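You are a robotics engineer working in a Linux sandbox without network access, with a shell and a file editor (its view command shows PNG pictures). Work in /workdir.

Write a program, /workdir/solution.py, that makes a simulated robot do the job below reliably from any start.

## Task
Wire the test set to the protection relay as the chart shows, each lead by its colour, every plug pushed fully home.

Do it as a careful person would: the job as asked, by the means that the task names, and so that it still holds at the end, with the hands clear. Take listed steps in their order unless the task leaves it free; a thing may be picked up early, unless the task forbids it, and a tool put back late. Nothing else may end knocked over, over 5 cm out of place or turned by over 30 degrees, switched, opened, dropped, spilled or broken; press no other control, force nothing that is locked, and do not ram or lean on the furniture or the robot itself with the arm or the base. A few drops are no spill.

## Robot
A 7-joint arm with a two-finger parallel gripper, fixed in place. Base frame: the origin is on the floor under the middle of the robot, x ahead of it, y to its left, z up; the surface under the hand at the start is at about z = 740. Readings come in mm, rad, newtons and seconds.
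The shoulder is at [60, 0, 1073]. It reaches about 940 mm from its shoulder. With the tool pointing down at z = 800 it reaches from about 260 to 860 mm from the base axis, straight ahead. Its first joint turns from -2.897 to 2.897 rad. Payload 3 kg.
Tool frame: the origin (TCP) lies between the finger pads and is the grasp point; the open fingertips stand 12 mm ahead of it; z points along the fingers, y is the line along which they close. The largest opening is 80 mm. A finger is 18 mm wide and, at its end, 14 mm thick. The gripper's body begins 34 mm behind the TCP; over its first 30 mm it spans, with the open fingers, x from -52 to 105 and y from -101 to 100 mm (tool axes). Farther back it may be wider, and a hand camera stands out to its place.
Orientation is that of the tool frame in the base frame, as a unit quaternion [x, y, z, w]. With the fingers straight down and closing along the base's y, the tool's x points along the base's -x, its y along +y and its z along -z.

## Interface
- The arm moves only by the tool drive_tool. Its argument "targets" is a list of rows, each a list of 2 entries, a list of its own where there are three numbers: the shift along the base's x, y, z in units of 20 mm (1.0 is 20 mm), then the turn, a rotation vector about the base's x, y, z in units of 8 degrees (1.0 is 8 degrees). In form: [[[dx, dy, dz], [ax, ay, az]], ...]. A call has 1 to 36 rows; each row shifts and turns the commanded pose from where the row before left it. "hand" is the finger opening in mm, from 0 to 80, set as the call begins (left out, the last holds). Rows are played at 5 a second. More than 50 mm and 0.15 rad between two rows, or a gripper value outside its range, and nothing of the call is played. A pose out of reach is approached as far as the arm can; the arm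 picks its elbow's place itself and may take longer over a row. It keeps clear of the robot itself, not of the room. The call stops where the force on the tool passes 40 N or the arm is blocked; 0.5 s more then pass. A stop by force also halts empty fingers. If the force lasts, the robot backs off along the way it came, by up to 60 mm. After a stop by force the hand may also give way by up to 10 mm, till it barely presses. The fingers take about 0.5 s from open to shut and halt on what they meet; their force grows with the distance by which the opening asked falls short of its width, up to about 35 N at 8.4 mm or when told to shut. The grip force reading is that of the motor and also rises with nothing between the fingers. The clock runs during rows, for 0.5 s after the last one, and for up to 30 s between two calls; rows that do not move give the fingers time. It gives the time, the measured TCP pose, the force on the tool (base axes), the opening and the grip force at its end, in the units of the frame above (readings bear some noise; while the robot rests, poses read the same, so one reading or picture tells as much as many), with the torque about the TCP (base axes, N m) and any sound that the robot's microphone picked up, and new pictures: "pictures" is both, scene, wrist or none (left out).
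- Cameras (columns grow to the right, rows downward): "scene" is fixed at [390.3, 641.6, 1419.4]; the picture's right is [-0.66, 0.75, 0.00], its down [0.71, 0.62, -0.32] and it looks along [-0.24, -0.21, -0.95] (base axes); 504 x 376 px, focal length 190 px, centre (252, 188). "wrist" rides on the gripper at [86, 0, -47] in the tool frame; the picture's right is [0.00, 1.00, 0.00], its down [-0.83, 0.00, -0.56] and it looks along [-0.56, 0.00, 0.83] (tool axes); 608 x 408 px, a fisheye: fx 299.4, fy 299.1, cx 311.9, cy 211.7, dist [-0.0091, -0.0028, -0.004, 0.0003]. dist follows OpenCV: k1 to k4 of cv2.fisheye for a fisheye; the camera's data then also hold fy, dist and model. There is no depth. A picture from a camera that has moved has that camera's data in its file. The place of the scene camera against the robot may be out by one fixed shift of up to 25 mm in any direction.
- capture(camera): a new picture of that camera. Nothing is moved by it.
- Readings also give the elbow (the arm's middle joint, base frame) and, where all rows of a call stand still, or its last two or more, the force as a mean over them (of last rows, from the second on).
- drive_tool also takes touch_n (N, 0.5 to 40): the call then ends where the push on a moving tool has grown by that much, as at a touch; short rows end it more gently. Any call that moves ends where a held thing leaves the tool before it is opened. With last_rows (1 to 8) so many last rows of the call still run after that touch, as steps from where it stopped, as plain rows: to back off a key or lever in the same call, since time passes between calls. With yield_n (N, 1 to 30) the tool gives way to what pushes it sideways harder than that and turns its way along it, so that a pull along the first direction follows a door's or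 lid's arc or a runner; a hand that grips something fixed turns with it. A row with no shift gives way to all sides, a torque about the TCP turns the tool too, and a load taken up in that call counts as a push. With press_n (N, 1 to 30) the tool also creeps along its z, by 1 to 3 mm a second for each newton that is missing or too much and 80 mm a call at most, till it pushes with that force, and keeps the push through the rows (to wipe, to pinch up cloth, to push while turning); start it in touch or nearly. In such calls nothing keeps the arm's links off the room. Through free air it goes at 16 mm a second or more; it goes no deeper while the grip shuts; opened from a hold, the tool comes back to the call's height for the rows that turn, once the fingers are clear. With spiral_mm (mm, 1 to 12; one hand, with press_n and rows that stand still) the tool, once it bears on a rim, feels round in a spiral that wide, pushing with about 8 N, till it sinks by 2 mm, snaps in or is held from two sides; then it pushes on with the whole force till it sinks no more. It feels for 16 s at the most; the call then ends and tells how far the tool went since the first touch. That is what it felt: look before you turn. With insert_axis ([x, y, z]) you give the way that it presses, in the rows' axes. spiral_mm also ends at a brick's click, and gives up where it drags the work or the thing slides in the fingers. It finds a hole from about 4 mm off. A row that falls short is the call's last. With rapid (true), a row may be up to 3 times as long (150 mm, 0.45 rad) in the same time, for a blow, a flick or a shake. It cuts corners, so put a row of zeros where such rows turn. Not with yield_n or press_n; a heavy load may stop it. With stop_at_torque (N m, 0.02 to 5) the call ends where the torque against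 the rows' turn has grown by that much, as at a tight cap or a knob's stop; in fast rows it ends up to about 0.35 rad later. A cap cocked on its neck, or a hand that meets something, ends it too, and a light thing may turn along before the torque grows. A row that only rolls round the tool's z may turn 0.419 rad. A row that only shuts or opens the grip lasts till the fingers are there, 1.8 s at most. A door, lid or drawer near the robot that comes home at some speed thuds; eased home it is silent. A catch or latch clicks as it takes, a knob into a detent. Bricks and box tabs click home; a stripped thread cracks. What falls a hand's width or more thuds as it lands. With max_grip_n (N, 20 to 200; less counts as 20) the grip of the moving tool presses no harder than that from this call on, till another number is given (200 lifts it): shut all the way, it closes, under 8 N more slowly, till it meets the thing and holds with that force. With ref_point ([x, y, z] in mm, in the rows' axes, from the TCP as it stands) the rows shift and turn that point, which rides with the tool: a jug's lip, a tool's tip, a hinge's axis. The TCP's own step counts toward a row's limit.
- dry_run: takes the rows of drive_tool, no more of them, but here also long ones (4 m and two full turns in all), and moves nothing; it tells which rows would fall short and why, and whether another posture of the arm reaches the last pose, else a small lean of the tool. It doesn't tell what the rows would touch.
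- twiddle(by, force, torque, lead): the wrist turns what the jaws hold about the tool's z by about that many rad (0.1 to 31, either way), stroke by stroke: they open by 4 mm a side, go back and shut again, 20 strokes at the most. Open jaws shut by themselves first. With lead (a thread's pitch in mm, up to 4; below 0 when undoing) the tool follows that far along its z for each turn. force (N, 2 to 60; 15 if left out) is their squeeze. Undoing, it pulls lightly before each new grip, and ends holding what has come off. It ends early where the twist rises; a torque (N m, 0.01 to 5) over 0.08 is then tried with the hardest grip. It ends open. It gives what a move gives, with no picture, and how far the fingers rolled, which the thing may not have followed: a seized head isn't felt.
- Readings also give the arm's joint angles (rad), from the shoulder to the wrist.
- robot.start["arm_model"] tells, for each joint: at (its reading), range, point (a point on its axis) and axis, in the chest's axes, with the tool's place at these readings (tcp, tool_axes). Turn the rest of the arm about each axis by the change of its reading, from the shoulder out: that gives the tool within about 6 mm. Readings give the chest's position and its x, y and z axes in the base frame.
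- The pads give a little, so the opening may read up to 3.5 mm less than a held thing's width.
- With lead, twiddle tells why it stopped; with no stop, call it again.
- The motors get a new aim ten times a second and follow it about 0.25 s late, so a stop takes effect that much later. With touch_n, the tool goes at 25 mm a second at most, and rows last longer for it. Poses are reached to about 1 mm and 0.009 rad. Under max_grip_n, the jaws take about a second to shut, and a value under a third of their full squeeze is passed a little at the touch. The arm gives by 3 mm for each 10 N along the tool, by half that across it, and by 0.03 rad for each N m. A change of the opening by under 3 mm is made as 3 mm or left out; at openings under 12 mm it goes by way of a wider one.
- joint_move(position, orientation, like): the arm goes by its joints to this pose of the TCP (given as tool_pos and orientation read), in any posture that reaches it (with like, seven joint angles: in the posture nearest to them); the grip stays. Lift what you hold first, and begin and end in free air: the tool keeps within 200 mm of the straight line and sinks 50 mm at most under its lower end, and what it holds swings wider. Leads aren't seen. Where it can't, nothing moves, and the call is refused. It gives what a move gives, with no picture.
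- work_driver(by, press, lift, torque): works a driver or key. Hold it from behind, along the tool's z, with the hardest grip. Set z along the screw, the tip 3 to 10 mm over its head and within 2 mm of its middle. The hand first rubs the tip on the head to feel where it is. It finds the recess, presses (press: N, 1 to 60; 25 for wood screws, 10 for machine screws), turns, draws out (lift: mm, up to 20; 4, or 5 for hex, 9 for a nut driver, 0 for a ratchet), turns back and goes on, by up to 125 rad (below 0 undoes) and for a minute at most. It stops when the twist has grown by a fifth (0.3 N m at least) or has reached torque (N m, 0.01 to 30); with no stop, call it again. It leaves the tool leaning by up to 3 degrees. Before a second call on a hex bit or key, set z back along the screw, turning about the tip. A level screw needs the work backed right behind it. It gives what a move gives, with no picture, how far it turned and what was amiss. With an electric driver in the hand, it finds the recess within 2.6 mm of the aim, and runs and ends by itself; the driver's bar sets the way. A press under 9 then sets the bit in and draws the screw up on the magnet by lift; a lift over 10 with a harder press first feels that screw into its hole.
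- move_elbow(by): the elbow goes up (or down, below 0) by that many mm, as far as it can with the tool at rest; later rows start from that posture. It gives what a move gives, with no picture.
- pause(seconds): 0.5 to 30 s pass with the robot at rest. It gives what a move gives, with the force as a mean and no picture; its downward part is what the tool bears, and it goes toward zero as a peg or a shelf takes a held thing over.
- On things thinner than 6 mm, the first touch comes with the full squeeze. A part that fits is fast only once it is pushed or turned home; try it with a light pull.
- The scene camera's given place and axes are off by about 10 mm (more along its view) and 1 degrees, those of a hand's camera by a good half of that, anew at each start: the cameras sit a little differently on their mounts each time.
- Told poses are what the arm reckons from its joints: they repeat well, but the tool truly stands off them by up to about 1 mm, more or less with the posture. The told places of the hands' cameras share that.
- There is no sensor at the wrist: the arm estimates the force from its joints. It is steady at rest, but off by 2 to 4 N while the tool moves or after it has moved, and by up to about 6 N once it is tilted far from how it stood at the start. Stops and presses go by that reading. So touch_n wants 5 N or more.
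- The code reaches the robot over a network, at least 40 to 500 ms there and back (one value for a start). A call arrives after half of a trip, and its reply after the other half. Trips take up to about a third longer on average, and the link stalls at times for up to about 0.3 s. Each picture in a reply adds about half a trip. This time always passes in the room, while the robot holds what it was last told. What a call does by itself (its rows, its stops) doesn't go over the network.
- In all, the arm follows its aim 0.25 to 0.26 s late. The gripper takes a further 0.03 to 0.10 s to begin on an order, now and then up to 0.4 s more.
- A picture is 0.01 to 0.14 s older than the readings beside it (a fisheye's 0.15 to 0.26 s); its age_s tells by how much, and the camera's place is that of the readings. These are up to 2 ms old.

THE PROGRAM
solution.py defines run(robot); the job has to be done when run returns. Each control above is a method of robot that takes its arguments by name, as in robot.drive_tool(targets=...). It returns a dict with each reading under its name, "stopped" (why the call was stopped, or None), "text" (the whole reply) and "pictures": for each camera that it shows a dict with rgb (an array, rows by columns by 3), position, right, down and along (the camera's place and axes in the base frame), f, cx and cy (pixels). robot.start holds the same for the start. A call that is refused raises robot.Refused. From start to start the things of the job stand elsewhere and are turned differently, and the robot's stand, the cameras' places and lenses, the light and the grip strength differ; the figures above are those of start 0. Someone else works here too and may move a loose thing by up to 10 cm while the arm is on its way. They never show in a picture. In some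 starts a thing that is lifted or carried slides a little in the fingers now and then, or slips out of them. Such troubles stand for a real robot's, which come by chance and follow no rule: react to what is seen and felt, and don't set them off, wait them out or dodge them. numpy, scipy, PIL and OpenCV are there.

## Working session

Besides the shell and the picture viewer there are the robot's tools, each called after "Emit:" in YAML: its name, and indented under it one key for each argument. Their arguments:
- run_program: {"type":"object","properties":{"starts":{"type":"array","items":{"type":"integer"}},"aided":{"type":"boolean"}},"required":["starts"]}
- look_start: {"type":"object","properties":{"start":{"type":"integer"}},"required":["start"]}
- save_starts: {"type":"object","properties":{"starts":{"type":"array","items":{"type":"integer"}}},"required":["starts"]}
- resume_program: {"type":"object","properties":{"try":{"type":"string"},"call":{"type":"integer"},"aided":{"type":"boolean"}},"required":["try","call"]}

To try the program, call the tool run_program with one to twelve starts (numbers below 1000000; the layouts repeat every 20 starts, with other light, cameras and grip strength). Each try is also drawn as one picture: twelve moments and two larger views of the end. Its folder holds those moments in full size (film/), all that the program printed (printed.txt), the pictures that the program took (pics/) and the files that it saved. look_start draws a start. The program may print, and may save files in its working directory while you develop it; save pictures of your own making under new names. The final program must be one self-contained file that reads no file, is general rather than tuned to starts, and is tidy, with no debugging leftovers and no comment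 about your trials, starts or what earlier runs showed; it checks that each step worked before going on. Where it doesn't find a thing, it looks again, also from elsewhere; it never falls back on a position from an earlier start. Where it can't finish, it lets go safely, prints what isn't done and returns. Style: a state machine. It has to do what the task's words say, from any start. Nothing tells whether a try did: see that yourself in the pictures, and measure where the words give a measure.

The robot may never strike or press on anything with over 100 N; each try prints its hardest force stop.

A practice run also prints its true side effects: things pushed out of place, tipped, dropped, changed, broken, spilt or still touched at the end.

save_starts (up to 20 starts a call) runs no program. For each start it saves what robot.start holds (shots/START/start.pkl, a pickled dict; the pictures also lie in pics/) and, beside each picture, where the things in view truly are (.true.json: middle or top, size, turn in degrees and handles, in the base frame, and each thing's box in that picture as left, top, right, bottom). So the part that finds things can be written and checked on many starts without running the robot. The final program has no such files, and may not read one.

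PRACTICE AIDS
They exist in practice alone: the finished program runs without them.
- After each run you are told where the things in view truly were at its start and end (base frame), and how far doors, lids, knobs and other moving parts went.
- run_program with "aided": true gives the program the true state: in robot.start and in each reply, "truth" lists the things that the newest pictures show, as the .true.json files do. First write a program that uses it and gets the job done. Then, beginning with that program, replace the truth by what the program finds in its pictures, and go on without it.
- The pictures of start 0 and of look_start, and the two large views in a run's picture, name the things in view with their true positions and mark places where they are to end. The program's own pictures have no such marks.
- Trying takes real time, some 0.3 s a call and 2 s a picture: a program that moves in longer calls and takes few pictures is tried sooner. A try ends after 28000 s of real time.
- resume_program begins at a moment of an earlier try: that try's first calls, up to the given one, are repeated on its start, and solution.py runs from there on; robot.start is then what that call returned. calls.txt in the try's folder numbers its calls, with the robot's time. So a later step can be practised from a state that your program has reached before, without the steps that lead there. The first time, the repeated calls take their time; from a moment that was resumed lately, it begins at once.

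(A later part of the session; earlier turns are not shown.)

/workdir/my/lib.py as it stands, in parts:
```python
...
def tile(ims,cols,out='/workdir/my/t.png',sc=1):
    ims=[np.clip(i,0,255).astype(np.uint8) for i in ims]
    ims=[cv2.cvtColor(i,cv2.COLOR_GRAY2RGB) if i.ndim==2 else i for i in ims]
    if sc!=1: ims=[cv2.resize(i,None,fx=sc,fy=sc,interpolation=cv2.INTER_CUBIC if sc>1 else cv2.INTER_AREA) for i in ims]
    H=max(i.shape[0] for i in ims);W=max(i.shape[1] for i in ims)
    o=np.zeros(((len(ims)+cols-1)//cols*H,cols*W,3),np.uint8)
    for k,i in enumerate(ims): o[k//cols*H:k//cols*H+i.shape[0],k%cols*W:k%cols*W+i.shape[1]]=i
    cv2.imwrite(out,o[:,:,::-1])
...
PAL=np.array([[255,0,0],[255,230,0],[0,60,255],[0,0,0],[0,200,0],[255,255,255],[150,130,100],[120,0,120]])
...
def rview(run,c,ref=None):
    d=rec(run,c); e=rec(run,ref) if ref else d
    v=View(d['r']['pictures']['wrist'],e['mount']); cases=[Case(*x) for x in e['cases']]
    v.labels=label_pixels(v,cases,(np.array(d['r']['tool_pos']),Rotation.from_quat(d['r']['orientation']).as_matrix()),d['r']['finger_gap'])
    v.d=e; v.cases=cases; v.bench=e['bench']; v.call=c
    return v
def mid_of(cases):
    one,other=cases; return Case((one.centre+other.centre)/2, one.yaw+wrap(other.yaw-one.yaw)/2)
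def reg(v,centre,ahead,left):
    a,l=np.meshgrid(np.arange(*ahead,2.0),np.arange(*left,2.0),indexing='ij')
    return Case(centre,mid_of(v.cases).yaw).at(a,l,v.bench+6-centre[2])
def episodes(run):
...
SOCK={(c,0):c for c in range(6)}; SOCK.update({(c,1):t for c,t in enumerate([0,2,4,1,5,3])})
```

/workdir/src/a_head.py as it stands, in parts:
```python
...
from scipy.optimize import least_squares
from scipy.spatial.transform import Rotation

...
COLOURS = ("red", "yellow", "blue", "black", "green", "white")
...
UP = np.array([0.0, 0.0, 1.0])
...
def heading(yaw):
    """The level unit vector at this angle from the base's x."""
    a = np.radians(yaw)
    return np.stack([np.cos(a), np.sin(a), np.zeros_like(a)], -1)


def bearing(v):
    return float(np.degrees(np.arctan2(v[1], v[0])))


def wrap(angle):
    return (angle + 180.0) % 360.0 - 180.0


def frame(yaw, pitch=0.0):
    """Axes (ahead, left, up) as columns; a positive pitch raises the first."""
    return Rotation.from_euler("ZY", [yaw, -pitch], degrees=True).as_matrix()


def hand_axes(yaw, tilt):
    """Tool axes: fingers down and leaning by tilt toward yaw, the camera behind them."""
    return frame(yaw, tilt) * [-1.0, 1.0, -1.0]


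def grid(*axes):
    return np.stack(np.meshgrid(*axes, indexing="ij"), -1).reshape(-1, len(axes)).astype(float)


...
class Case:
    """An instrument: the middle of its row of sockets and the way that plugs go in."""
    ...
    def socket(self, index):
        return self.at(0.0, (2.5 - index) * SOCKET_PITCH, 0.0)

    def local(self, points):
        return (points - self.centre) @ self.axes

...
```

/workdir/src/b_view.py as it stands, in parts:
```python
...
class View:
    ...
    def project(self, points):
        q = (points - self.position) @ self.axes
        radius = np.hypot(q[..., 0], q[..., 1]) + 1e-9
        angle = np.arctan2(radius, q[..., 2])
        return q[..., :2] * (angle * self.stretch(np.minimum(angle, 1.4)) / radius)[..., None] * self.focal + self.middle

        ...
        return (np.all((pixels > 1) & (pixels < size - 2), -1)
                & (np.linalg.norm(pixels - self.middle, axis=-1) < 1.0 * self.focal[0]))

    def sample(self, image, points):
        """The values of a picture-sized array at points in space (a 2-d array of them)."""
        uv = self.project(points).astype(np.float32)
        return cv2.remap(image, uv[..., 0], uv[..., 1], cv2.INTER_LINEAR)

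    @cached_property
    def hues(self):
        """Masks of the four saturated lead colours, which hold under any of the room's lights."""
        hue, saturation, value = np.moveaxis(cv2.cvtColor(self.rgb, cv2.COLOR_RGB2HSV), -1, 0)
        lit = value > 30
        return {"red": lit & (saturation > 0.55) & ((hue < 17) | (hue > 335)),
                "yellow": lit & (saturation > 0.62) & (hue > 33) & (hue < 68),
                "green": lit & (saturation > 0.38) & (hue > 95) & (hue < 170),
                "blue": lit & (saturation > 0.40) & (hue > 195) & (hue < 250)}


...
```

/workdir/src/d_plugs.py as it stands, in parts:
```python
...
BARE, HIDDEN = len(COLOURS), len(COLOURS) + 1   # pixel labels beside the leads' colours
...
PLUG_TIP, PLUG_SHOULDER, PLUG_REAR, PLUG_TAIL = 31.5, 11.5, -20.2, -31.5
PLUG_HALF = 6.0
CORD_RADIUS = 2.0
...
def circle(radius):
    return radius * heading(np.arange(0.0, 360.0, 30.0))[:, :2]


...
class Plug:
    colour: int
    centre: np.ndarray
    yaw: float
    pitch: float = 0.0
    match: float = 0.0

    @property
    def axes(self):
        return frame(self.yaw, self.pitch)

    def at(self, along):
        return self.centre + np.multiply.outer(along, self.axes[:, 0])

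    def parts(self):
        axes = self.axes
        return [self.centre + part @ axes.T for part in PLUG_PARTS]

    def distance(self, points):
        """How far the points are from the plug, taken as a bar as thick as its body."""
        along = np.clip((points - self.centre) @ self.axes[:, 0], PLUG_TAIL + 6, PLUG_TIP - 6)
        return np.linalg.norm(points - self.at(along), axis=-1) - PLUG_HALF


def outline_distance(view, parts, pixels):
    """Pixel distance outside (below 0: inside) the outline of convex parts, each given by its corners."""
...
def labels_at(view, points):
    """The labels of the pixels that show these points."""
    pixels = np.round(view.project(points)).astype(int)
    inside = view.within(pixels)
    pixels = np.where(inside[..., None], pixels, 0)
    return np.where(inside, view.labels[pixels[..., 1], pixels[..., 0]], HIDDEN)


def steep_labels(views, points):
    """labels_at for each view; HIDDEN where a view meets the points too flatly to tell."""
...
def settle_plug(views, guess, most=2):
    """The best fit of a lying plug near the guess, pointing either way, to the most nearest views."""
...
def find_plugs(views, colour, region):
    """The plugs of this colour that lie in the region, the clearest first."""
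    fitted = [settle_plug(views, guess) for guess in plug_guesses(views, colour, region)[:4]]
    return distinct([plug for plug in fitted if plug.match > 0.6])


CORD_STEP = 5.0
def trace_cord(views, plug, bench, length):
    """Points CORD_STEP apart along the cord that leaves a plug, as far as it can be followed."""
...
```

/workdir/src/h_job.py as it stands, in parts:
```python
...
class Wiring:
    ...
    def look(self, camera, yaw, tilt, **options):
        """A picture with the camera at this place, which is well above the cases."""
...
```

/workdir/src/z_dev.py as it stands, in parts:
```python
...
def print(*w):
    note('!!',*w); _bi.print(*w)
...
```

View /workdir/my/t.png

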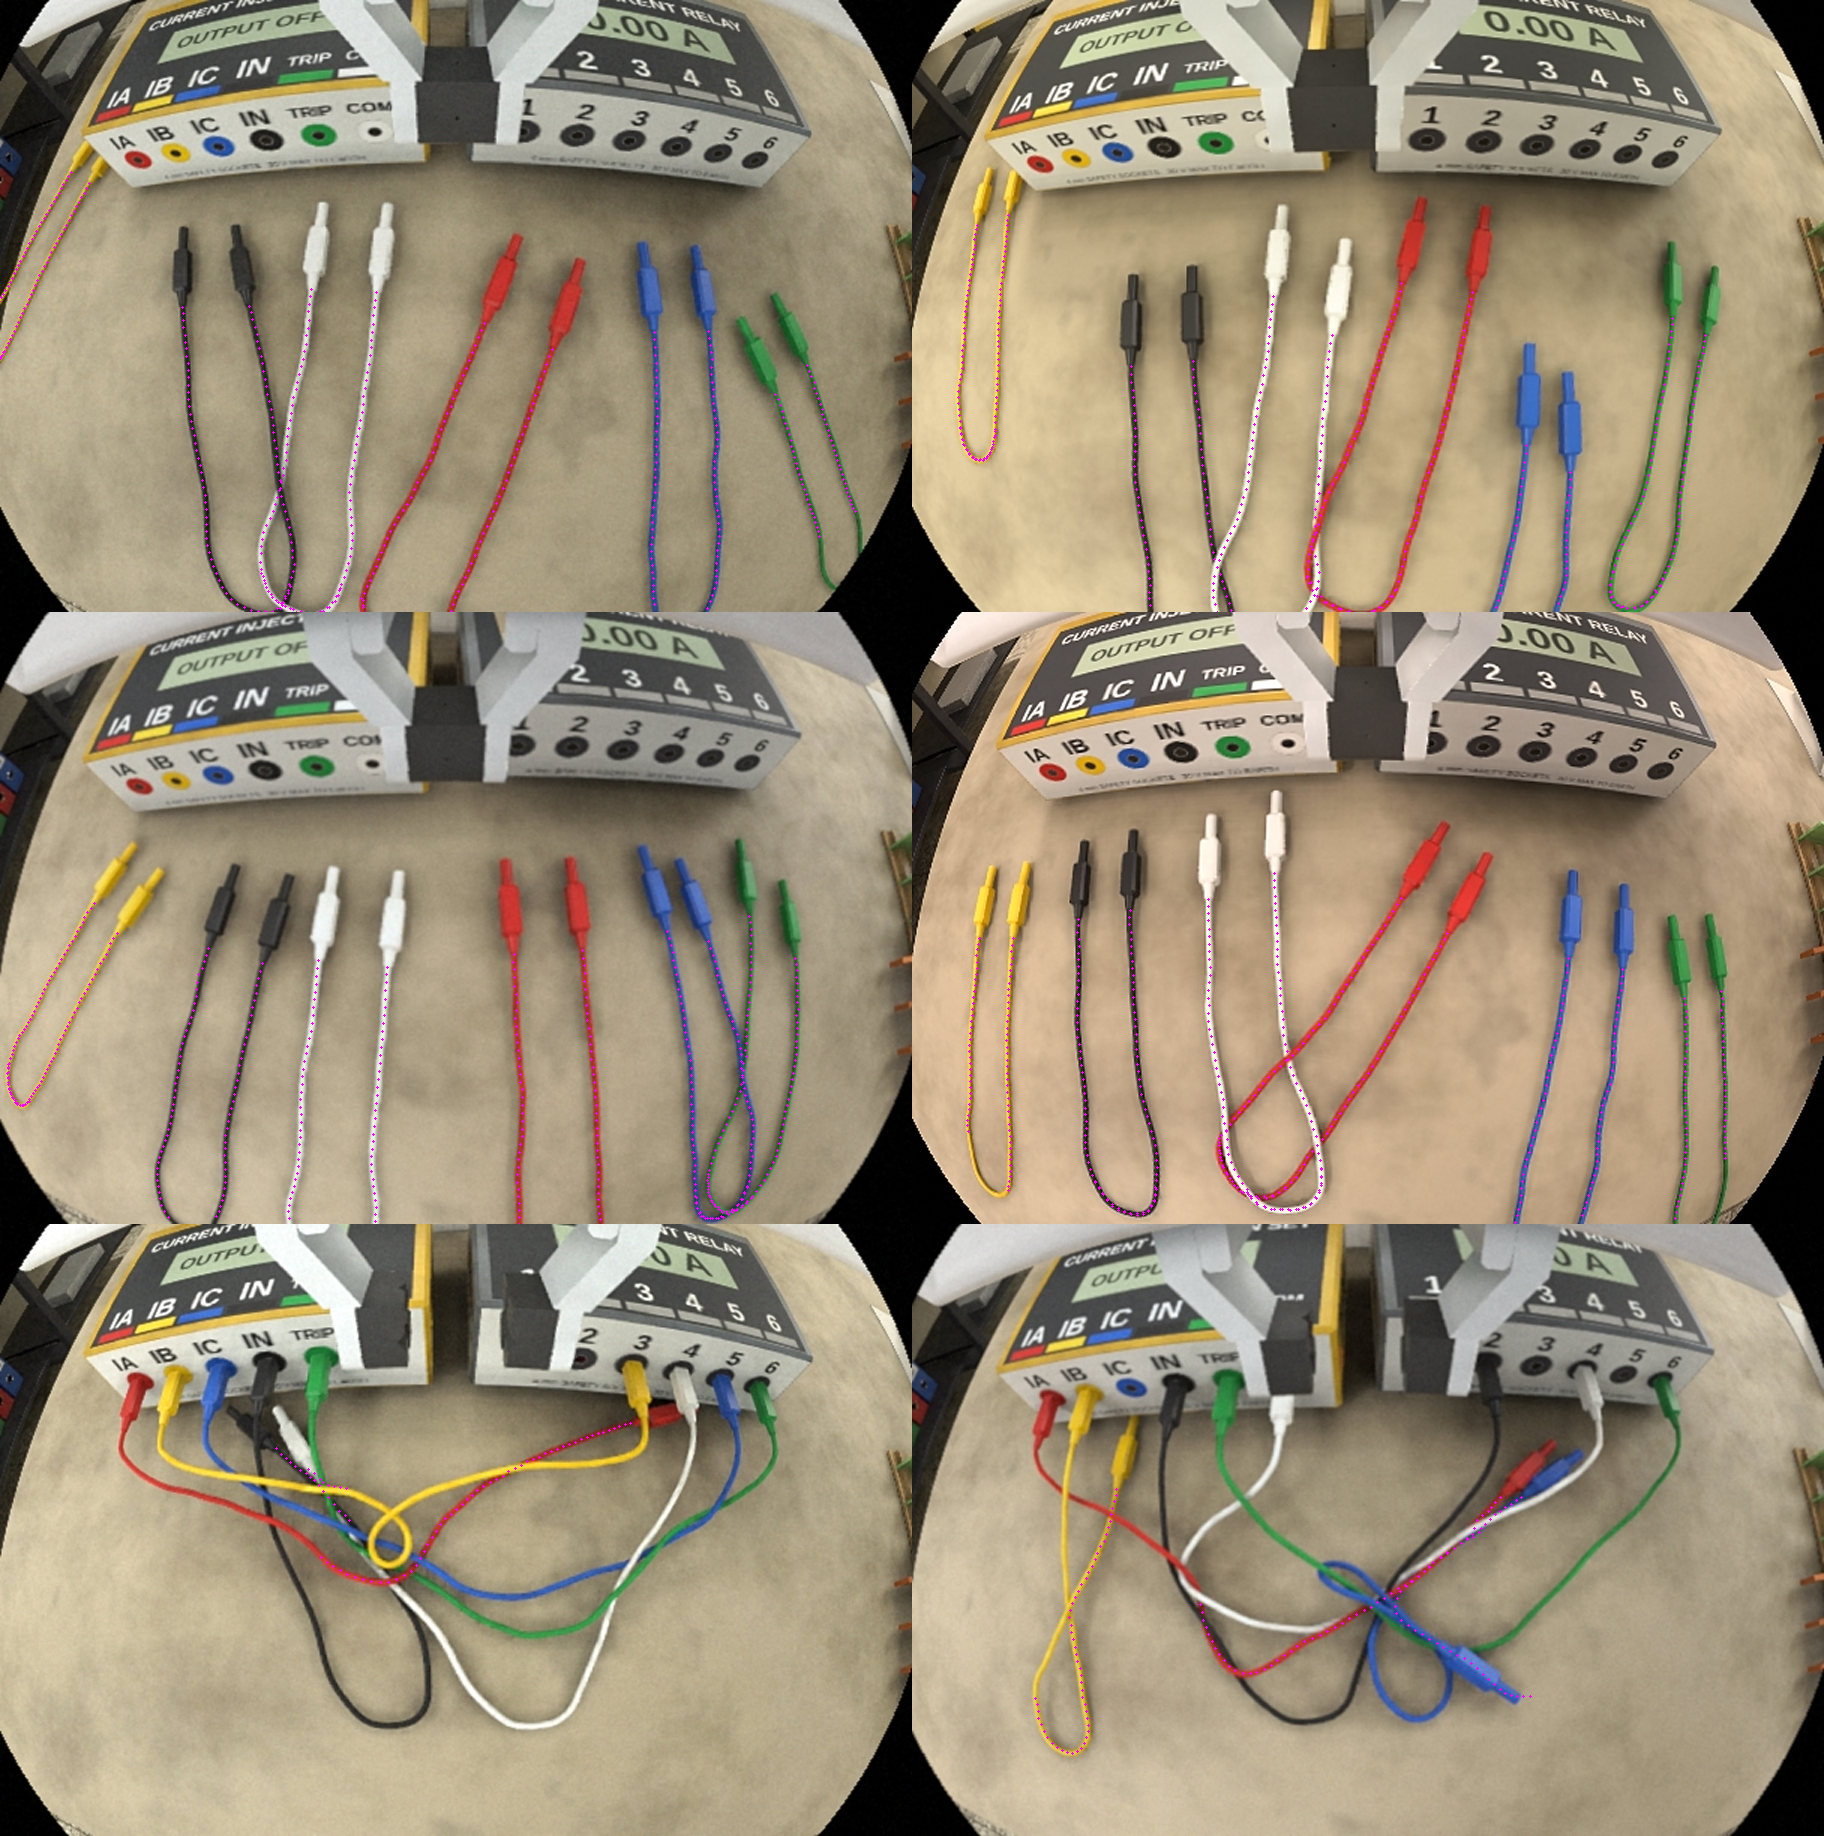

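```bash
cd /workdir; cat > src/f_grasp.py <<'E'


# ---------------------------------------------------------------- choosing a grip

CAMERA_PLACE = np.array([86.3, 0.0, -47.3])     # in the tool's frame
TILT = 12.0             # the usual lean: lifts the hand's front over the cases, keeps the camera off the bench
HOME_DEPTH = 13.5       # from the panel to the middle of a plug that is fully home
CORD_LENGTH = 450.0
MOVE_COST = 7.0         # of a grip that only serves to move a plug to a better place
HAND_BODY = np.concatenate([
    grid([-24, 0, 24], np.linspace(-101, 101, 21), [-34]),
    grid([-30, 30], np.linspace(-101, 101, 11), [-60, -90]),
    grid([-52], [-30, 0, 30], [-55, -90]),
    grid([72, 96], [-18, 0, 18], [-40]), grid([106], [-18, 0, 18], [-54, -75])])


def fingertip_drop(tilt):
    """How far the fingers' lowest edge lies under the TCP."""
    return 12 * np.cos(np.radians(tilt)) + 9 * abs(np.sin(np.radians(tilt)))


def finger_points(gap):
    """Points on the outside of both fingers, in the tool's frame."""
    one = np.concatenate([grid([-9, 0, 9], [0, 7, 14], [12, 0]), grid([-10, 10], [12, 19, 26], [-16]),
                          grid([-11, 11], [20, 29, 38], [-30])]) + [0, gap / 2, 0]
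    return np.concatenate([one, one * [1, -1, 1]])


def seated_plug(colour, case, index):
    return Plug(colour, case.socket(index) - HOME_DEPTH * heading(case.yaw), case.yaw)


def same_plug(one, other):
    return other is not None and one.colour == other.colour and np.linalg.norm(one.centre - other.centre) < 11


def hangs_over(home, point):
    """Whether a plug seated at home, with the stiff start of its cord, would keep the fingers from this point."""
    ahead, left, _ = (point - home.centre) @ home.axes
    return ahead > -100 and abs(left) < 46


@dataclass
class Grip:
    plug: Plug
    point: np.ndarray       # the place on the lead that comes between the fingers
    along: float            # how far that is along the lead from the plug's middle, toward its tip
    yaw: float
    tilt: float
    gap: float
    position: np.ndarray    # of the TCP
    cost: float
    direct: bool = False    # fit to put the plug in with
    pull_back: float = 0.0  # how far to draw the plug out from under cords before lifting it

    @property
    def axes(self):
        return hand_axes(self.yaw, self.tilt)

    @property
    def on_cord(self):
        return self.along < PLUG_TAIL

    @property
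    def widths(self):
        """The least and the most that the opening may read when the fingers hold what they should."""
        if self.on_cord:
            return 1.2, 5.2
        return (10.3, 12.8) if PLUG_REAR < self.along < PLUG_SHOULDER else (3.0, 12.8)


class Clutter:
    """What lies on the bench and sticks out of the cases, as far as the hand has to mind it."""

    def __init__(self, views, loose, seated, cases, bench, failed):
        self.views, self.loose, self.seated, self.cases, self.bench = views, loose, seated, cases, bench
        self.failed = failed
        self.middle = between(*cases)

    def cords_near(self, points, margin, without):
        """The places round these points (2 mm apart) over which there is a lead, each at the least height it can have.

        Gives them with their colours. The plug without does not count.
        """
        low, high = points.min(0) - margin, points.max(0) + margin
        places = grid(np.arange(low[0], high[0], 2.0), np.arange(low[1], high[1], 2.0), [self.bench])
        places = places[cdist(places[:, :2], points[:, :2]).min(1) < margin]
        cells = places[:, None] + np.outer([2.0, 6.0, 10.0, 14.0, 19.0, 24.0, 30.0, 36.0, 42.0], UP)
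        views = sorted(self.views, key=lambda view: np.linalg.norm(view.position - without.centre))
        votes = steep_labels(views, cells)
        for view, vote in zip(views, votes):
            mine = vote == without.colour
            rim = 2.0 * view.focal[0] / np.linalg.norm(view.position - without.centre)
            mine[mine] = outline_distance(view, without.parts(), view.project(cells[mine])) < rim
            vote[mine] = BARE if view is views[0] else HIDDEN
        taken = (votes < BARE).any(0) & ~(votes == BARE).any(0)
        rows = np.flatnonzero(taken.any(1))
        levels = taken[rows].argmax(1)
        votes = votes[:, rows, levels]
        return cells[rows, levels], votes[(votes < BARE).argmax(0), np.arange(len(rows))]

    def clearance(self, position, axes, gap, without):
        """How far the hand, coming straight down to this pose, stays from the cases and from plugs."""
        points = position + np.concatenate([HAND_BODY, finger_points(gap)]) @ axes.T
        room = min(case.distance(points).min() for case in self.cases) - 2.0
        for plug in self.seated + self.loose:
            if np.linalg.norm(plug.centre - position) < 170 and not same_plug(plug, without):
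                raised = points.copy()
                raised[:, 2] = np.maximum(points[:, 2], plug.centre[2])
                stiff_cord = 22.0 if plug.centre[2] > self.bench + 30 else 0.0
                room = min(room, plug.distance(raised, stiff_cord).min())
        return room

    def within_reach(self, point, yaw):
        turn = wrap(yaw - self.middle.yaw)
        return (-100 < turn < 150 and -110 < turn + wrap(self.middle.yaw - bearing(point)) < 170
                and 290 < np.linalg.norm(point[:2]) < 870)

    def grip_at(self, plug, point, along, yaw, tilt, gap, lowest, cords):
        """The grip whose fingertips come down to the height lowest, costed by what is in their way; None if none fits."""
        if not self.within_reach(point, yaw):
            return None
        axes = hand_axes(yaw, tilt)
        position = point + axes[:, 2] * (lowest + fingertip_drop(tilt) - point[2]) / axes[2, 2]
        room = self.clearance(position, axes, gap, plug)
        if room < 0.5:
            return None
        x, y, _ = np.abs((cords - point) @ frame(yaw)).T
        height = cords[:, 2] - lowest
        beside = np.where(x < 11.5, y - gap / 2, np.inf)
        weights = np.select([beside < 0.5, beside < 14, beside < 4 + 0.85 * height],
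                            [0.5, np.where(height > 7, 0.16, 0.05), 0.05])
        cost = (weights.sum() + max(0.0, 3 - room) + 0.06 * abs(tilt - TILT) + 0.01 * abs(wrap(yaw - self.middle.yaw))
                + sum(8.0 for place in self.failed if np.linalg.norm(place - point) < 9))
        return Grip(plug, point, along, yaw, tilt, gap, position, cost)

    def plug_grips(self, plug):
        """The ways to take a lying plug itself, the best first."""
        cords, _ = self.cords_near(plug.at(np.array([-25.0, 0.0, 25.0])), 52.0, plug)
        on_plug = (cords - plug.centre) @ frame(plug.yaw)
        across = on_plug[(np.abs(on_plug[:, 1]) < 4) & (on_plug[:, 0] < PLUG_TIP + 2), 0]
        found = []
        for along, backward, skew, tilt in product((-10.0, -13.0, -7.0, -4.0, -1.0, 4.0, -18.0, -26.0, 21.0), (0, 180),
                                                   (0, -8, 8, -16, 16, -25, 25), (TILT, 20.0)):
            width = 2 * PLUG_HALF if -29 < along < 20 else 8.0
            gap = width / np.cos(np.radians(skew)) + 20 * np.tan(np.radians(abs(skew))) + 8
            point = plug.at(along)
            lowest = max(self.bench, point[2] - PLUG_HALF - 3) + 0.8
            grip = self.grip_at(plug, point, along, wrap(plug.yaw + skew + backward), tilt, gap, lowest, cords)
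            if grip:
                ahead = across[across > along]
                grip.direct = -13 <= along <= -1 and not backward
                grip.pull_back = PLUG_TIP + 8 - ahead.min() if len(ahead) > 2 else 0.0
                grip.cost += 0.08 * abs(skew) + 0.03 * grip.pull_back
                grip.cost += 0.12 * abs(along + 9) if grip.direct else MOVE_COST + 0.05 * abs(along + 4)
                found.append(grip)
        return sorted(found, key=lambda grip: grip.cost)

    def cord_grips(self, plug, cord, lengths):
        """The ways to take the cord that leads to a plug. lengths: how far each of its points is from the plug."""
        if len(cord) < 5:
            return []
        cords, _ = self.cords_near(cord, 50.0, plug)
        seen = np.sum([labels_at(view, cord) == plug.colour for view in self.views], 0)
        found = []
        for i in range(1, len(cord) - 2, 2):
            if seen[i - 1:i + 2].min() < 2 or cord[i, 2] > self.bench + 28:
                continue
            others = cords[cdist(cords[:, :2], cord[max(i - 4, 0):i + 5, :2]).min(1) > 4.6]
            others = others[np.linalg.norm(others - cord[i], axis=1) < 70]
            way = bearing(cord[max(i - 2, 0)] - cord[i + 2])
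            lowest = max(self.bench - 0.5, cord[i, 2] - 9)
            for backward, skew, tilt in product((0, 180), (0, -20, 20), (6.0, 16.0)):
                grip = self.grip_at(plug, cord[i], PLUG_TAIL - lengths[i], wrap(way + skew + backward), tilt,
                                    13 + 0.35 * abs(skew), lowest, others)
                if grip:
                    grip.cost += MOVE_COST + 1.5 + 0.05 * abs(skew) + 0.02 * lengths[i]
                    found.append(grip)
        return found

    def grips(self, plug, partner):
        """All ways to take hold of a loose plug, the best first. partner: the lead's other plug, if that is known."""
        found = self.plug_grips(plug) if plug.match > 0 else []
        if not found or found[0].cost > MOVE_COST + 1.5:
            if plug.match > 0:
                cord = trace_cord(self.views, plug, self.bench, 220.0)
                found += self.cord_grips(plug, cord, CORD_STEP * np.arange(len(cord)))
            if partner is not None and min([grip.cost for grip in found], default=np.inf) > MOVE_COST + 5:
                cord = trace_cord(self.views, partner, self.bench, CORD_LENGTH - 60)
                lengths = CORD_LENGTH - CORD_STEP * np.arange(len(cord))
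                found += self.cord_grips(plug, cord[lengths < 250][::-1], lengths[lengths < 250][::-1])
        return sorted(found, key=lambda grip: grip.cost)

    def resting_place(self, grip, start, tether):
        """Where to take the gripped point from start, and the hand's yaw there, to leave the plug free to be picked up.

        A plug that is held by its cord trails behind. tether: the lead's other plug, if that is seated.
        """
        plug, middle = grip.plug, self.middle
        targets = middle.at(*grid(np.arange(-420.0, -79.0, 12.0), np.arange(-300.0, 381.0, 12.0), [0]).T)
        targets[:, 2] = self.bench + (CORD_RADIUS if grip.on_cord else PLUG_HALF)
        shifts = np.linalg.norm((targets - start)[:, :2], axis=1)
        if grip.on_cord:
            span = np.linalg.norm((plug.centre - grip.point)[:2])
            ways = (plug.centre - targets) * [1, 1, 0]
            pulled = np.linalg.norm(ways, axis=1) - span
            yaws = np.degrees(np.arctan2(ways[:, 1], ways[:, 0]))
            hands = middle.yaw + np.clip(wrap(grip.yaw - middle.yaw) + wrap(yaws - bearing(plug.centre - grip.point)), -80, 120)
            costs = 0.3 * np.maximum(35 - pulled, 0) + 0.04 * (shifts - pulled)
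        else:
            span = -grip.along
            backward = abs(wrap(grip.yaw - plug.yaw)) > 90
            hands = np.full(len(targets), middle.yaw + 125.0 * backward)
            yaws = hands + 180.0 * backward
            costs = np.zeros(len(targets))
        centres = targets + span * heading(yaws)
        ahead, left, _ = middle.local(centres).T
        costs += (0.015 * shifts + 0.2 * np.maximum(ahead + np.where(np.abs(left) < 300, 135, 90), 0)
                  + 0.3 * np.maximum(-290 - ahead, 0) + 0.05 * np.maximum(np.abs(wrap(yaws - middle.yaw)) - 60, 0)
                  + 0.5 * np.maximum(310 - np.linalg.norm(targets[:, :2], axis=1), 0))
        if tether is not None:
            costs += 0.3 * np.maximum(np.linalg.norm(targets - tether.centre, axis=1) - CORD_LENGTH - grip.along + 30, 0)
        best = np.argsort(costs)[:200]
        cords, colours = self.cords_near(centres[best], 45.0, plug)
        cords = cords[colours != plug.colour]
        for i in best:
            x, y, _ = ((cords - centres[i]) @ frame(yaws[i])).T
            costs[i] += 0.08 * np.sum((np.abs(x + 8) < 18) & (np.abs(y) < 27)) + 0.06 * np.sum((np.abs(x) < 35) & (np.abs(y) < 8))
            costs[i] += 50 * (self.clearance(targets[i] + 9 * UP, hand_axes(hands[i], grip.tilt), 24.0, plug) < 3)
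            costs[i] += sum(20 for other in self.loose if not same_plug(other, plug)
                            and other.distance(centres[i] + np.outer([-25, -10, 5, 25], heading(yaws[i]))).min() < 24)
        i = best[costs[best].argmin()]
        return targets[i], hands[i]
E
python3 - <<'E'
p='/workdir/src/a_head.py'; s=open(p).read()
s=s.replace("from scipy.spatial.transform import Rotation","from scipy.spatial.distance import cdist\nfrom scipy.spatial.transform import Rotation")
s=s.rstrip('\n')+'''


def between(one, other):
    """The frame in the middle between two cases' rows of sockets."""
    return Case((one.centre + other.centre) / 2, one.yaw + wrap(other.yaw - one.yaw) / 2)
'''
open(p,'w').write(s)
p='/workdir/src/d_plugs.py'; s=open(p).read()
s=s.replace('''    def distance(self, points):
        """How far the points are from the plug, taken as a bar as thick as its body."""
        along = np.clip((points - self.centre) @ self.axes[:, 0], PLUG_TAIL + 6, PLUG_TIP - 6)''','''    def distance(self, points, cord=0.0):
        """How far the points are from the plug and this length of its cord, taken as a bar as thick as its body."""
        along = np.clip((points - self.centre) @ self.axes[:, 0], PLUG_TAIL + 6 - cord, PLUG_TIP - 6)''')
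s=s.replace('''    @property
    def axes(self):
        return frame(self.yaw, self.pitch)''','''    @cached_property
    def axes(self):
        return frame(self.yaw, self.pitch)''')
open(p,'w').write(s)
p='/workdir/src/a_head.py'; s=open(p).read()
s=s.replace('''    @property
    def axes(self):
        return frame(self.yaw)''','''    @cached_property
    def axes(self):
        return frame(self.yaw)''')
open(p,'w').write(s)
E
cat > my/t11.py <<'E'
# grips for all loose plugs in an episode; draws on the last view.  args run:episode ...
exec(open('/workdir/my/lib.py').read())
def draw_grip(im,v,g,sc,col):
    for side in (-1,1):
        pts=g.point+np.array([[-9,side*g.gap/2,0],[9,side*g.gap/2,0],[9,side*(g.gap/2+14),0],[-9,side*(g.gap/2+14),0]])@frame(g.yaw).T
        cv2.polylines(im,[np.round(v.project(pts)*sc).astype(np.int32)],True,col,1)
ims=[]
for a in sys.argv[1:]:
    run,k=a.split(':'); ep=episodes(run)[int(k)]
    vs=[rview(run,c) for c in ep]; v=vs[1]; m=mid_of(v.cases); sc=1.5
    R=reg(v,m.centre,(-400,150),(-520,520)); im=cv2.resize(v.rgb.astype(np.uint8),None,fx=sc,fy=sc,interpolation=cv2.INTER_CUBIC)
    print(a,ep); loose=[]
    for col in range(6):
        n=sum((col,w) not in v.d['seated'] for w in (0,1))
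        if n: loose+=find_plugs(vs,col,R)[:n]
    seated=[seated_plug(e[0],v.cases[e[1]],SOCK[e]) for e in v.d['seated']]
    C=Clutter(vs,loose,seated,v.cases,v.bench,[])
    for p in loose:
        partner=([q for q in loose+seated if q.colour==p.colour and q is not p]+[None])[0]
        t=time.time(); gs=C.grips(p,partner); t=time.time()-t
        print('  ',COLOURS[p.colour],m.local(p.centre).round(),'yaw',round(wrap(p.yaw-m.yaw)),'%.2fs'%t,end=' ')
        if gs:
            g=gs[0]; print('along',g.along,'yaw',round(wrap(g.yaw-m.yaw)),'tilt',g.tilt,'cost %.1f pull %.0f'%(g.cost,g.pull_back),g.direct,end=' ')
            draw_grip(im,v,g,sc,(255,0,255) if g.direct else (0,255,255))
            if not g.direct:
                t=time.time(); tg,hy=C.resting_place(g,g.point,([q for q in seated if q.colour==p.colour]+[None])[0]); print('->',m.local(tg).round(),round(hy-m.yaw),'%.2fs'%(time.time()-t),end='')
                cv2.arrowedLine(im,*[tuple(np.round(v.project(q)*sc).astype(int).tolist()) for q in (g.point,tg)],(0,255,255),1,tipLength=.1)
        print()
    ims.append(im[::-1,::-1])
tile(ims,2)
E
rm -f my/t.png; python3 my/t11.py 009_start0:0 009_start1:0 009_start1:9 009_start2:9 009_start0:11 009_start2:14
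```

```text
009_start0:0 [13, 14, 15, 16]
   red [-104.  -76.  -39.] yaw -22 0.08s along -10.0 yaw -22 tilt 12.0 cost 0.3 pull 0 True 
   red [-86. -34. -39.] yaw -22 0.08s along -10.0 yaw -22 tilt 12.0 cost 1.5 pull 0 True 
   yellow [ 40. 324. -37.] yaw -26 0.73s along -7.0 yaw -42 tilt 20.0 cost 12.7 pull 32 True 
   yellow [ 59. 364. -37.] yaw -27 0.06s along -10.0 yaw -35 tilt 12.0 cost 1.1 pull 0 True 
   blue [ -92. -136.  -39.] yaw -1 0.06s along -10.0 yaw -1 tilt 12.0 cost 0.3 pull 0 True 
   blue [ -93. -181.  -39.] yaw -1 0.06s along -7.0 yaw -1 tilt 12.0 cost 3.5 pull 0 True 
   black [-75. 142. -41.] yaw 19 0.06s along -10.0 yaw 19 tilt 12.0 cost 0.3 pull 0 True 
   black [-75. 193. -40.] yaw 13 0.05s along -10.0 yaw 13 tilt 12.0 cost 0.2 pull 0 True 
   green [-127. -266.  -38.] yaw 24 0.05s along -10.0 yaw 24 tilt 12.0 cost 0.5 pull 0 True 
   green [-145. -225.  -38.] yaw 24 0.05s along -10.0 yaw 24 tilt 12.0 cost 0.5 pull 0 True 
   white [-65.  44. -38.] yaw -4 0.06s along -10.0 yaw -4 tilt 12.0 cost 0.2 pull 0 True 
   white [-62.  88. -38.] yaw -1 0.06s along -1.0 yaw -1 tilt 12.0 cost 6.1 pull 0 True 
009_start1:0 [13, 14, 15, 16]
   red [-61. -85. -39.] yaw -15 0.07s along -10.0 yaw -15 tilt 12.0 cost 0.3 pull 0 True 
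   red [-55. -40. -38.] yaw -15 0.07s along -10.0 yaw -15 tilt 12.0 cost 0.3 pull 0 True 
   yellow [ 10. 353. -40.] yaw 10 0.04s along -10.0 yaw -15 tilt 12.0 cost 2.3 pull 0 True 
   yellow [ 11. 307. -40.] yaw 10 0.28s along -56.5 yaw 15 tilt 16.0 cost 10.2 pull 0 False -> [-156.  300.  -43.] 7 0.16s
   blue [-178. -136.  -39.] yaw -2 0.25s along -46.5 yaw -2 tilt 16.0 cost 9.4 pull 0 False -> [-264. -132.  -43.] -3 0.15s
   blue [-158. -109.  -39.] yaw -7 0.25s along -66.5 yaw -7 tilt 16.0 cost 10.1 pull 0 False -> [-264.  -84.  -43.] -13 0.14s
   black [-109.  146.  -40.] yaw 7 0.05s along -13.0 yaw 7 tilt 12.0 cost 2.8 pull 0 True 
   black [-104.  102.  -40.] yaw 6 0.06s along -7.0 yaw 6 tilt 12.0 cost 4.7 pull 0 True 
   green [-100. -285.  -40.] yaw -28 0.06s along -7.0 yaw -28 tilt 12.0 cost 1.1 pull 0 True 
   green [ -82. -245.  -40.] yaw -16 0.06s along -10.0 yaw -16 tilt 12.0 cost 0.3 pull 0 True 
   white [-87.   7. -37.] yaw -7 0.07s along -10.0 yaw -7 tilt 12.0 cost 0.2 pull 0 True 
   white [-62.  47. -37.] yaw -2 0.06s along -10.0 yaw -2 tilt 12.0 cost 0.1 pull 0 True 
009_start1:9 [154, 155, 156, 157]
   red [ -17. -111.  -39.] yaw -68 0.34s along -96.5 yaw -4 tilt 16.0 cost 12.2 pull 0 False -> [-240.   96.  -43.] 13 0.11s
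   blue [-164. -121.  -39.] yaw -5 0.26s along -46.5 yaw -4 tilt 16.0 cost 9.7 pull 0 False -> [-264. -120.  -43.] 1 0.11s
009_start2:9 [152, 153, 154, 155]
   red [ -57. -117.  -38.] yaw -48 0.76s along -216.5 yaw -53 tilt 16.0 cost 13.5 pull 0 False -> [-216.  264.  -43.] -67 0.15s
   yellow [-97. 198. -37.] yaw -9 0.06s along -7.0 yaw -34 tilt 20.0 cost 8.5 pull 33 True 
   yellow [-86. 239. -41.] yaw 27 0.06s along -10.0 yaw 27 tilt 12.0 cost 3.0 pull 0 True 
   blue [ -59. -136.  -41.] yaw -54 0.32s along -166.5 yaw 68 tilt 16.0 cost 12.1 pull 0 False -> [-252.   24.  -43.] 99 0.12s
009_start0:11 [176, 177, 178, 179]
   red [ -13. -166.  -40.] yaw -72 0.78s along -206.5 yaw -29 tilt 16.0 cost 19.6 pull 0 False -> [-204.  324.  -43.] -37 0.12s
   black [-30. 144. -36.] yaw 51 0.67s along -236.5 yaw -12 tilt 16.0 cost 13.0 pull 0 False -> [-324.   48.  -43.] -30 0.08s
   white [-40. 110. -35.] yaw 34 0.68s along -206.5 yaw 37 tilt 16.0 cost 12.6 pull 0 False -> [-216. -216.  -43.] 62 0.11s
009_start2:14 [204, 205, 206, 207]
   red [ -55. -119.  -40.] yaw -48 0.77s along -106.5 yaw -66 tilt 16.0 cost 13.1 pull 0 False -> [-216.    0.  -43.] -55 0.12s
   yellow [-38. 177. -37.] yaw 0 0.72s along -126.5 yaw -4 tilt 16.0 cost 12.2 pull 0 False -> [-264.  204.  -43.] -1 0.10s
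   blue [ -59. -139.  -40.] yaw -56 0.31s along -186.5 yaw 60 tilt 16.0 cost 16.1 pull 0 False -> [-252.   12.  -43.] 63 0.11s
```

View /workdir/my/t.png

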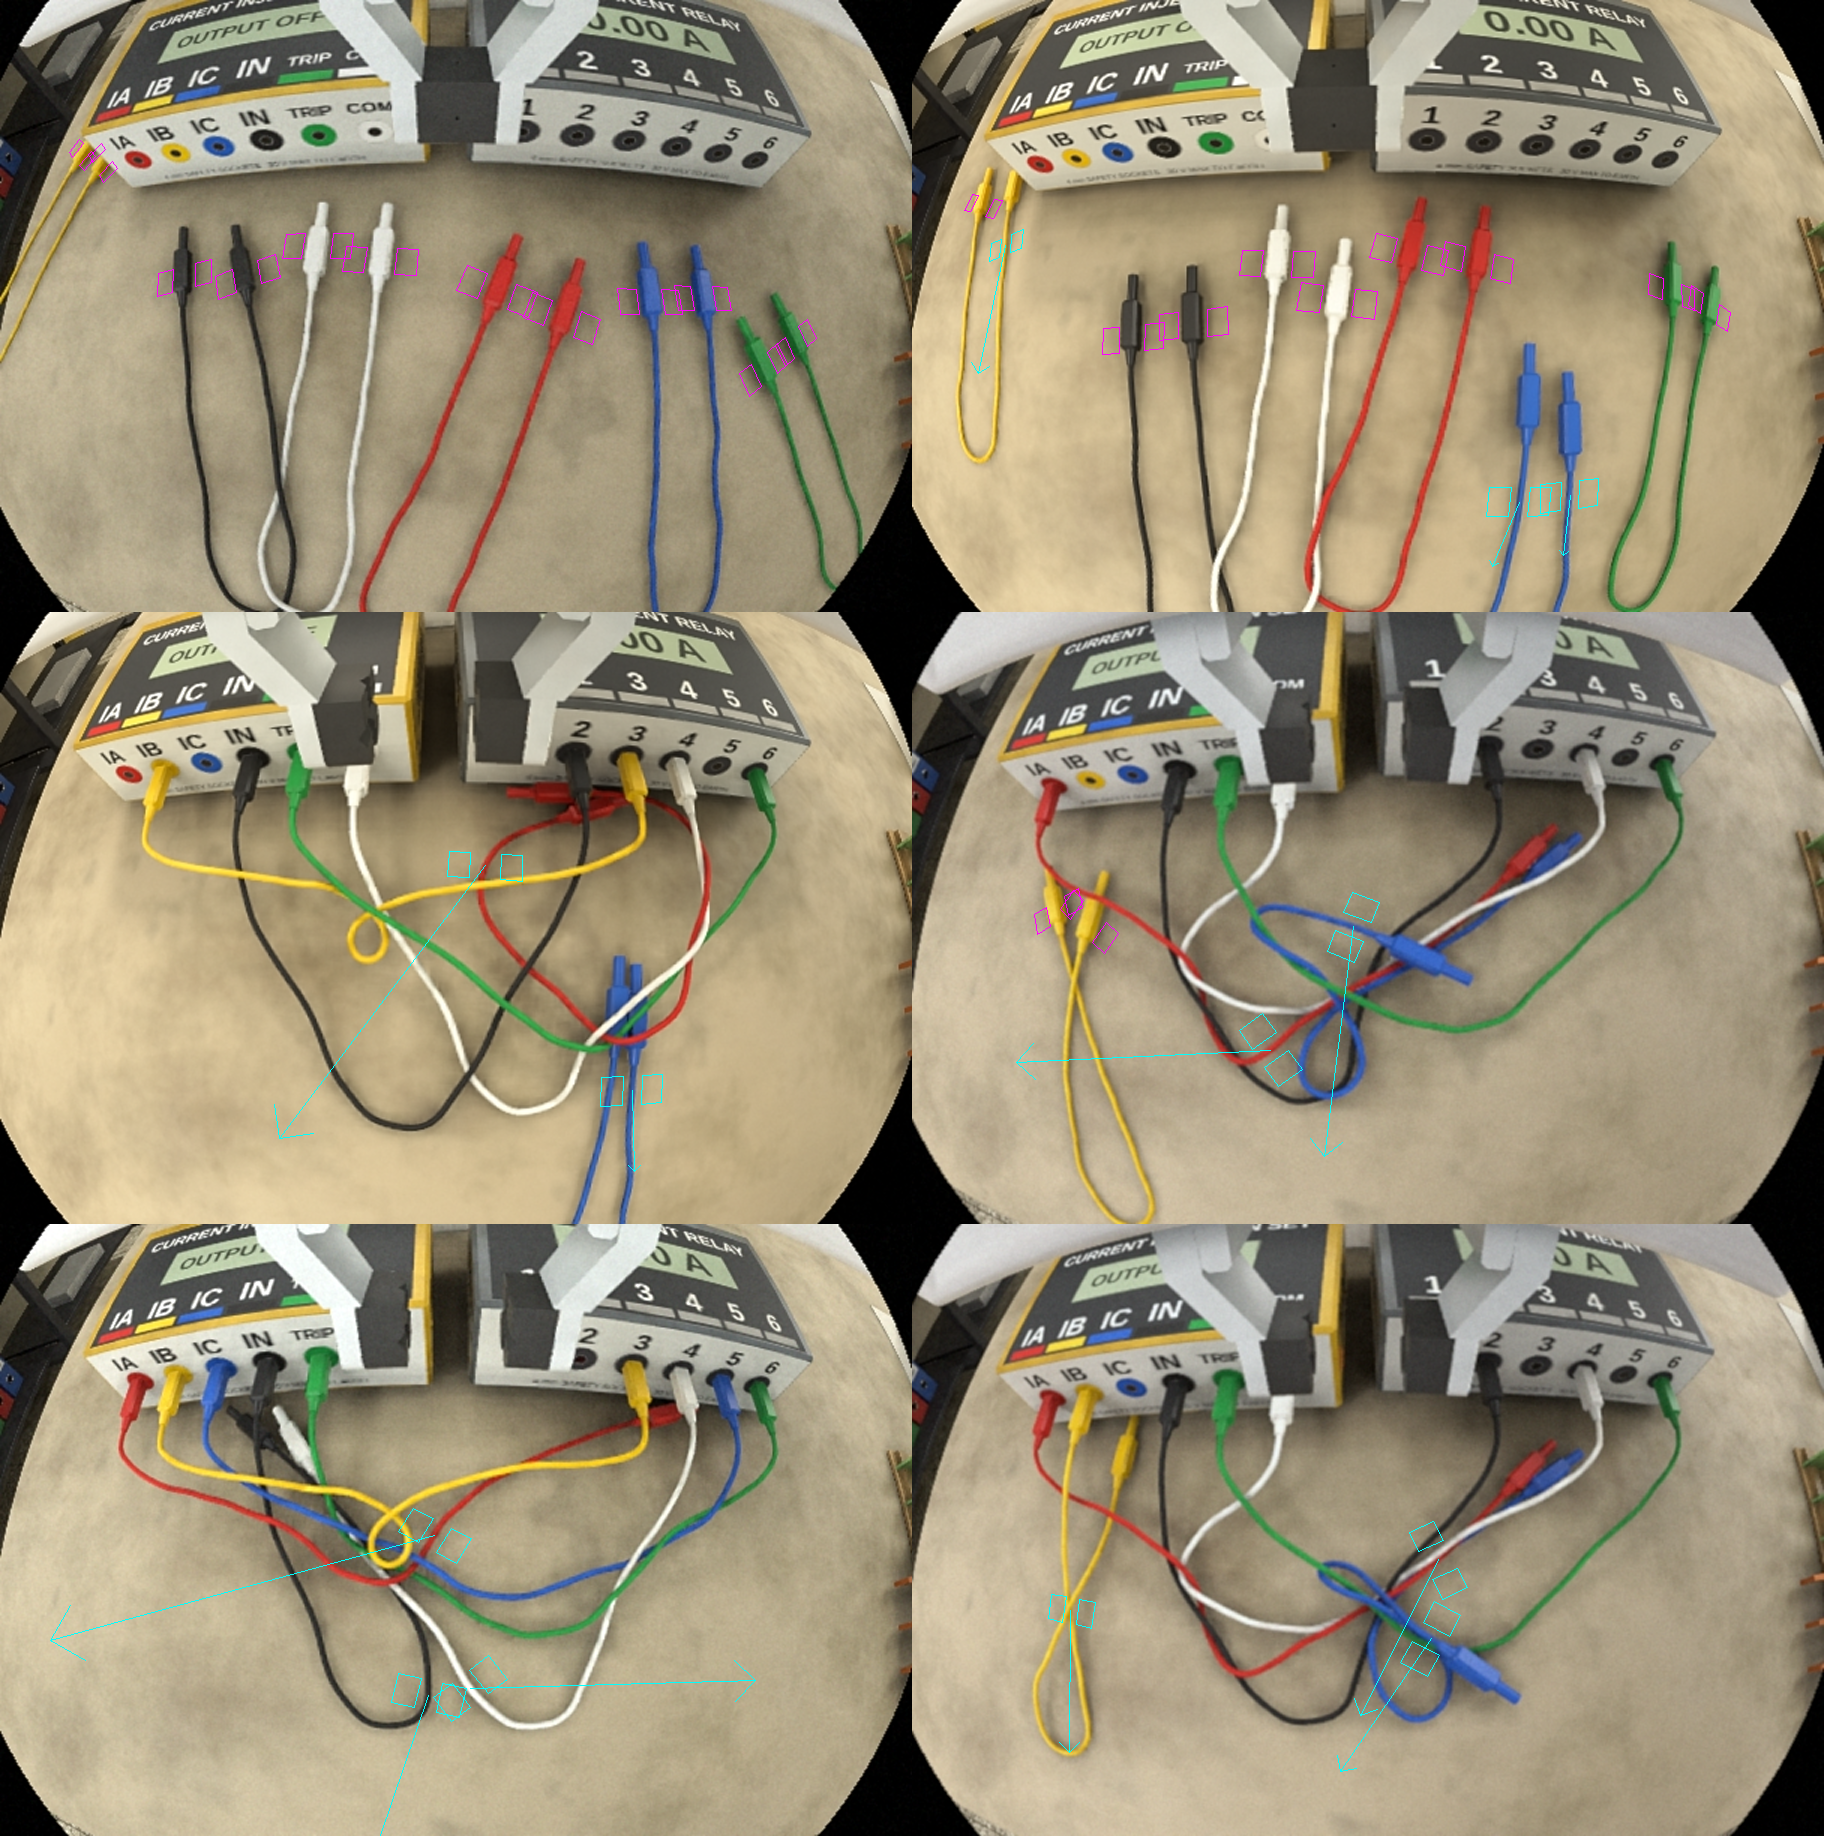

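```bash
cd /workdir; cat > my/t12.py <<'E'
# close-up of clutter cells round the plug of the close look.  args run:episode
exec(open('/workdir/my/lib.py').read())
ims=[]
for a in sys.argv[1:]:
    run,k,*rest=a.split(':'); ep=episodes(run)[int(k)]
    vs=[rview(run,c) for c in ep]; v=vs[-1]; m=mid_of(v.cases)
    if rest: vs=vs[:-1]; col=int(rest[0]); ps=find_plugs(vs,col,reg(v,m.centre,(-400,150),(-520,520)))[:2]; 
    else:
        ps=sorted([p for col in range(6) for p in find_plugs([v],col,reg(v,v.position,(-50,50),(-50,50)))],key=lambda p:np.linalg.norm(p.centre-v.position))[:1]
        ps=[settle_plug(vs,p,4) for p in ps]
    C=Clutter(vs,[],[],v.cases,v.bench,[])
    for p in ps:
        u=min(vs,key=lambda u:np.linalg.norm(u.position-p.centre))
        cells,cols=C.cords_near(p.at(np.array([-25.,0,25])),52.,p)
        A,L=np.meshgrid(np.arange(50,-70,-.4),np.arange(50,-50,-.4),indexing='ij'); P=p.centre+np.stack([A,L,0*A],-1)@frame(p.yaw).T
        im=u.sample(u.rgb,P).copy(); lab=PAL[labels_at(u,P)].astype(np.float32); cm=np.full_like(im,128)
        for c,k_ in zip(cells,cols):
            x,y,_=(c-p.centre)@frame(p.yaw); h=c[2]-v.bench
            cv2.circle(cm,(int((50-y)/.4),int((50-x)/.4)),2 if h<8 else 1,PAL[k_].tolist(),-1)
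        ims+=[im,lab,cm]
tile(ims,6)
E
rm -f my/t.png; python3 my/t12.py 009_start0:0:5 009_start0:0:2 009_start1:0:3 009_start1:1 009_start2:2 009_start2:8 009_start1:0
```

```text
(no output)
```

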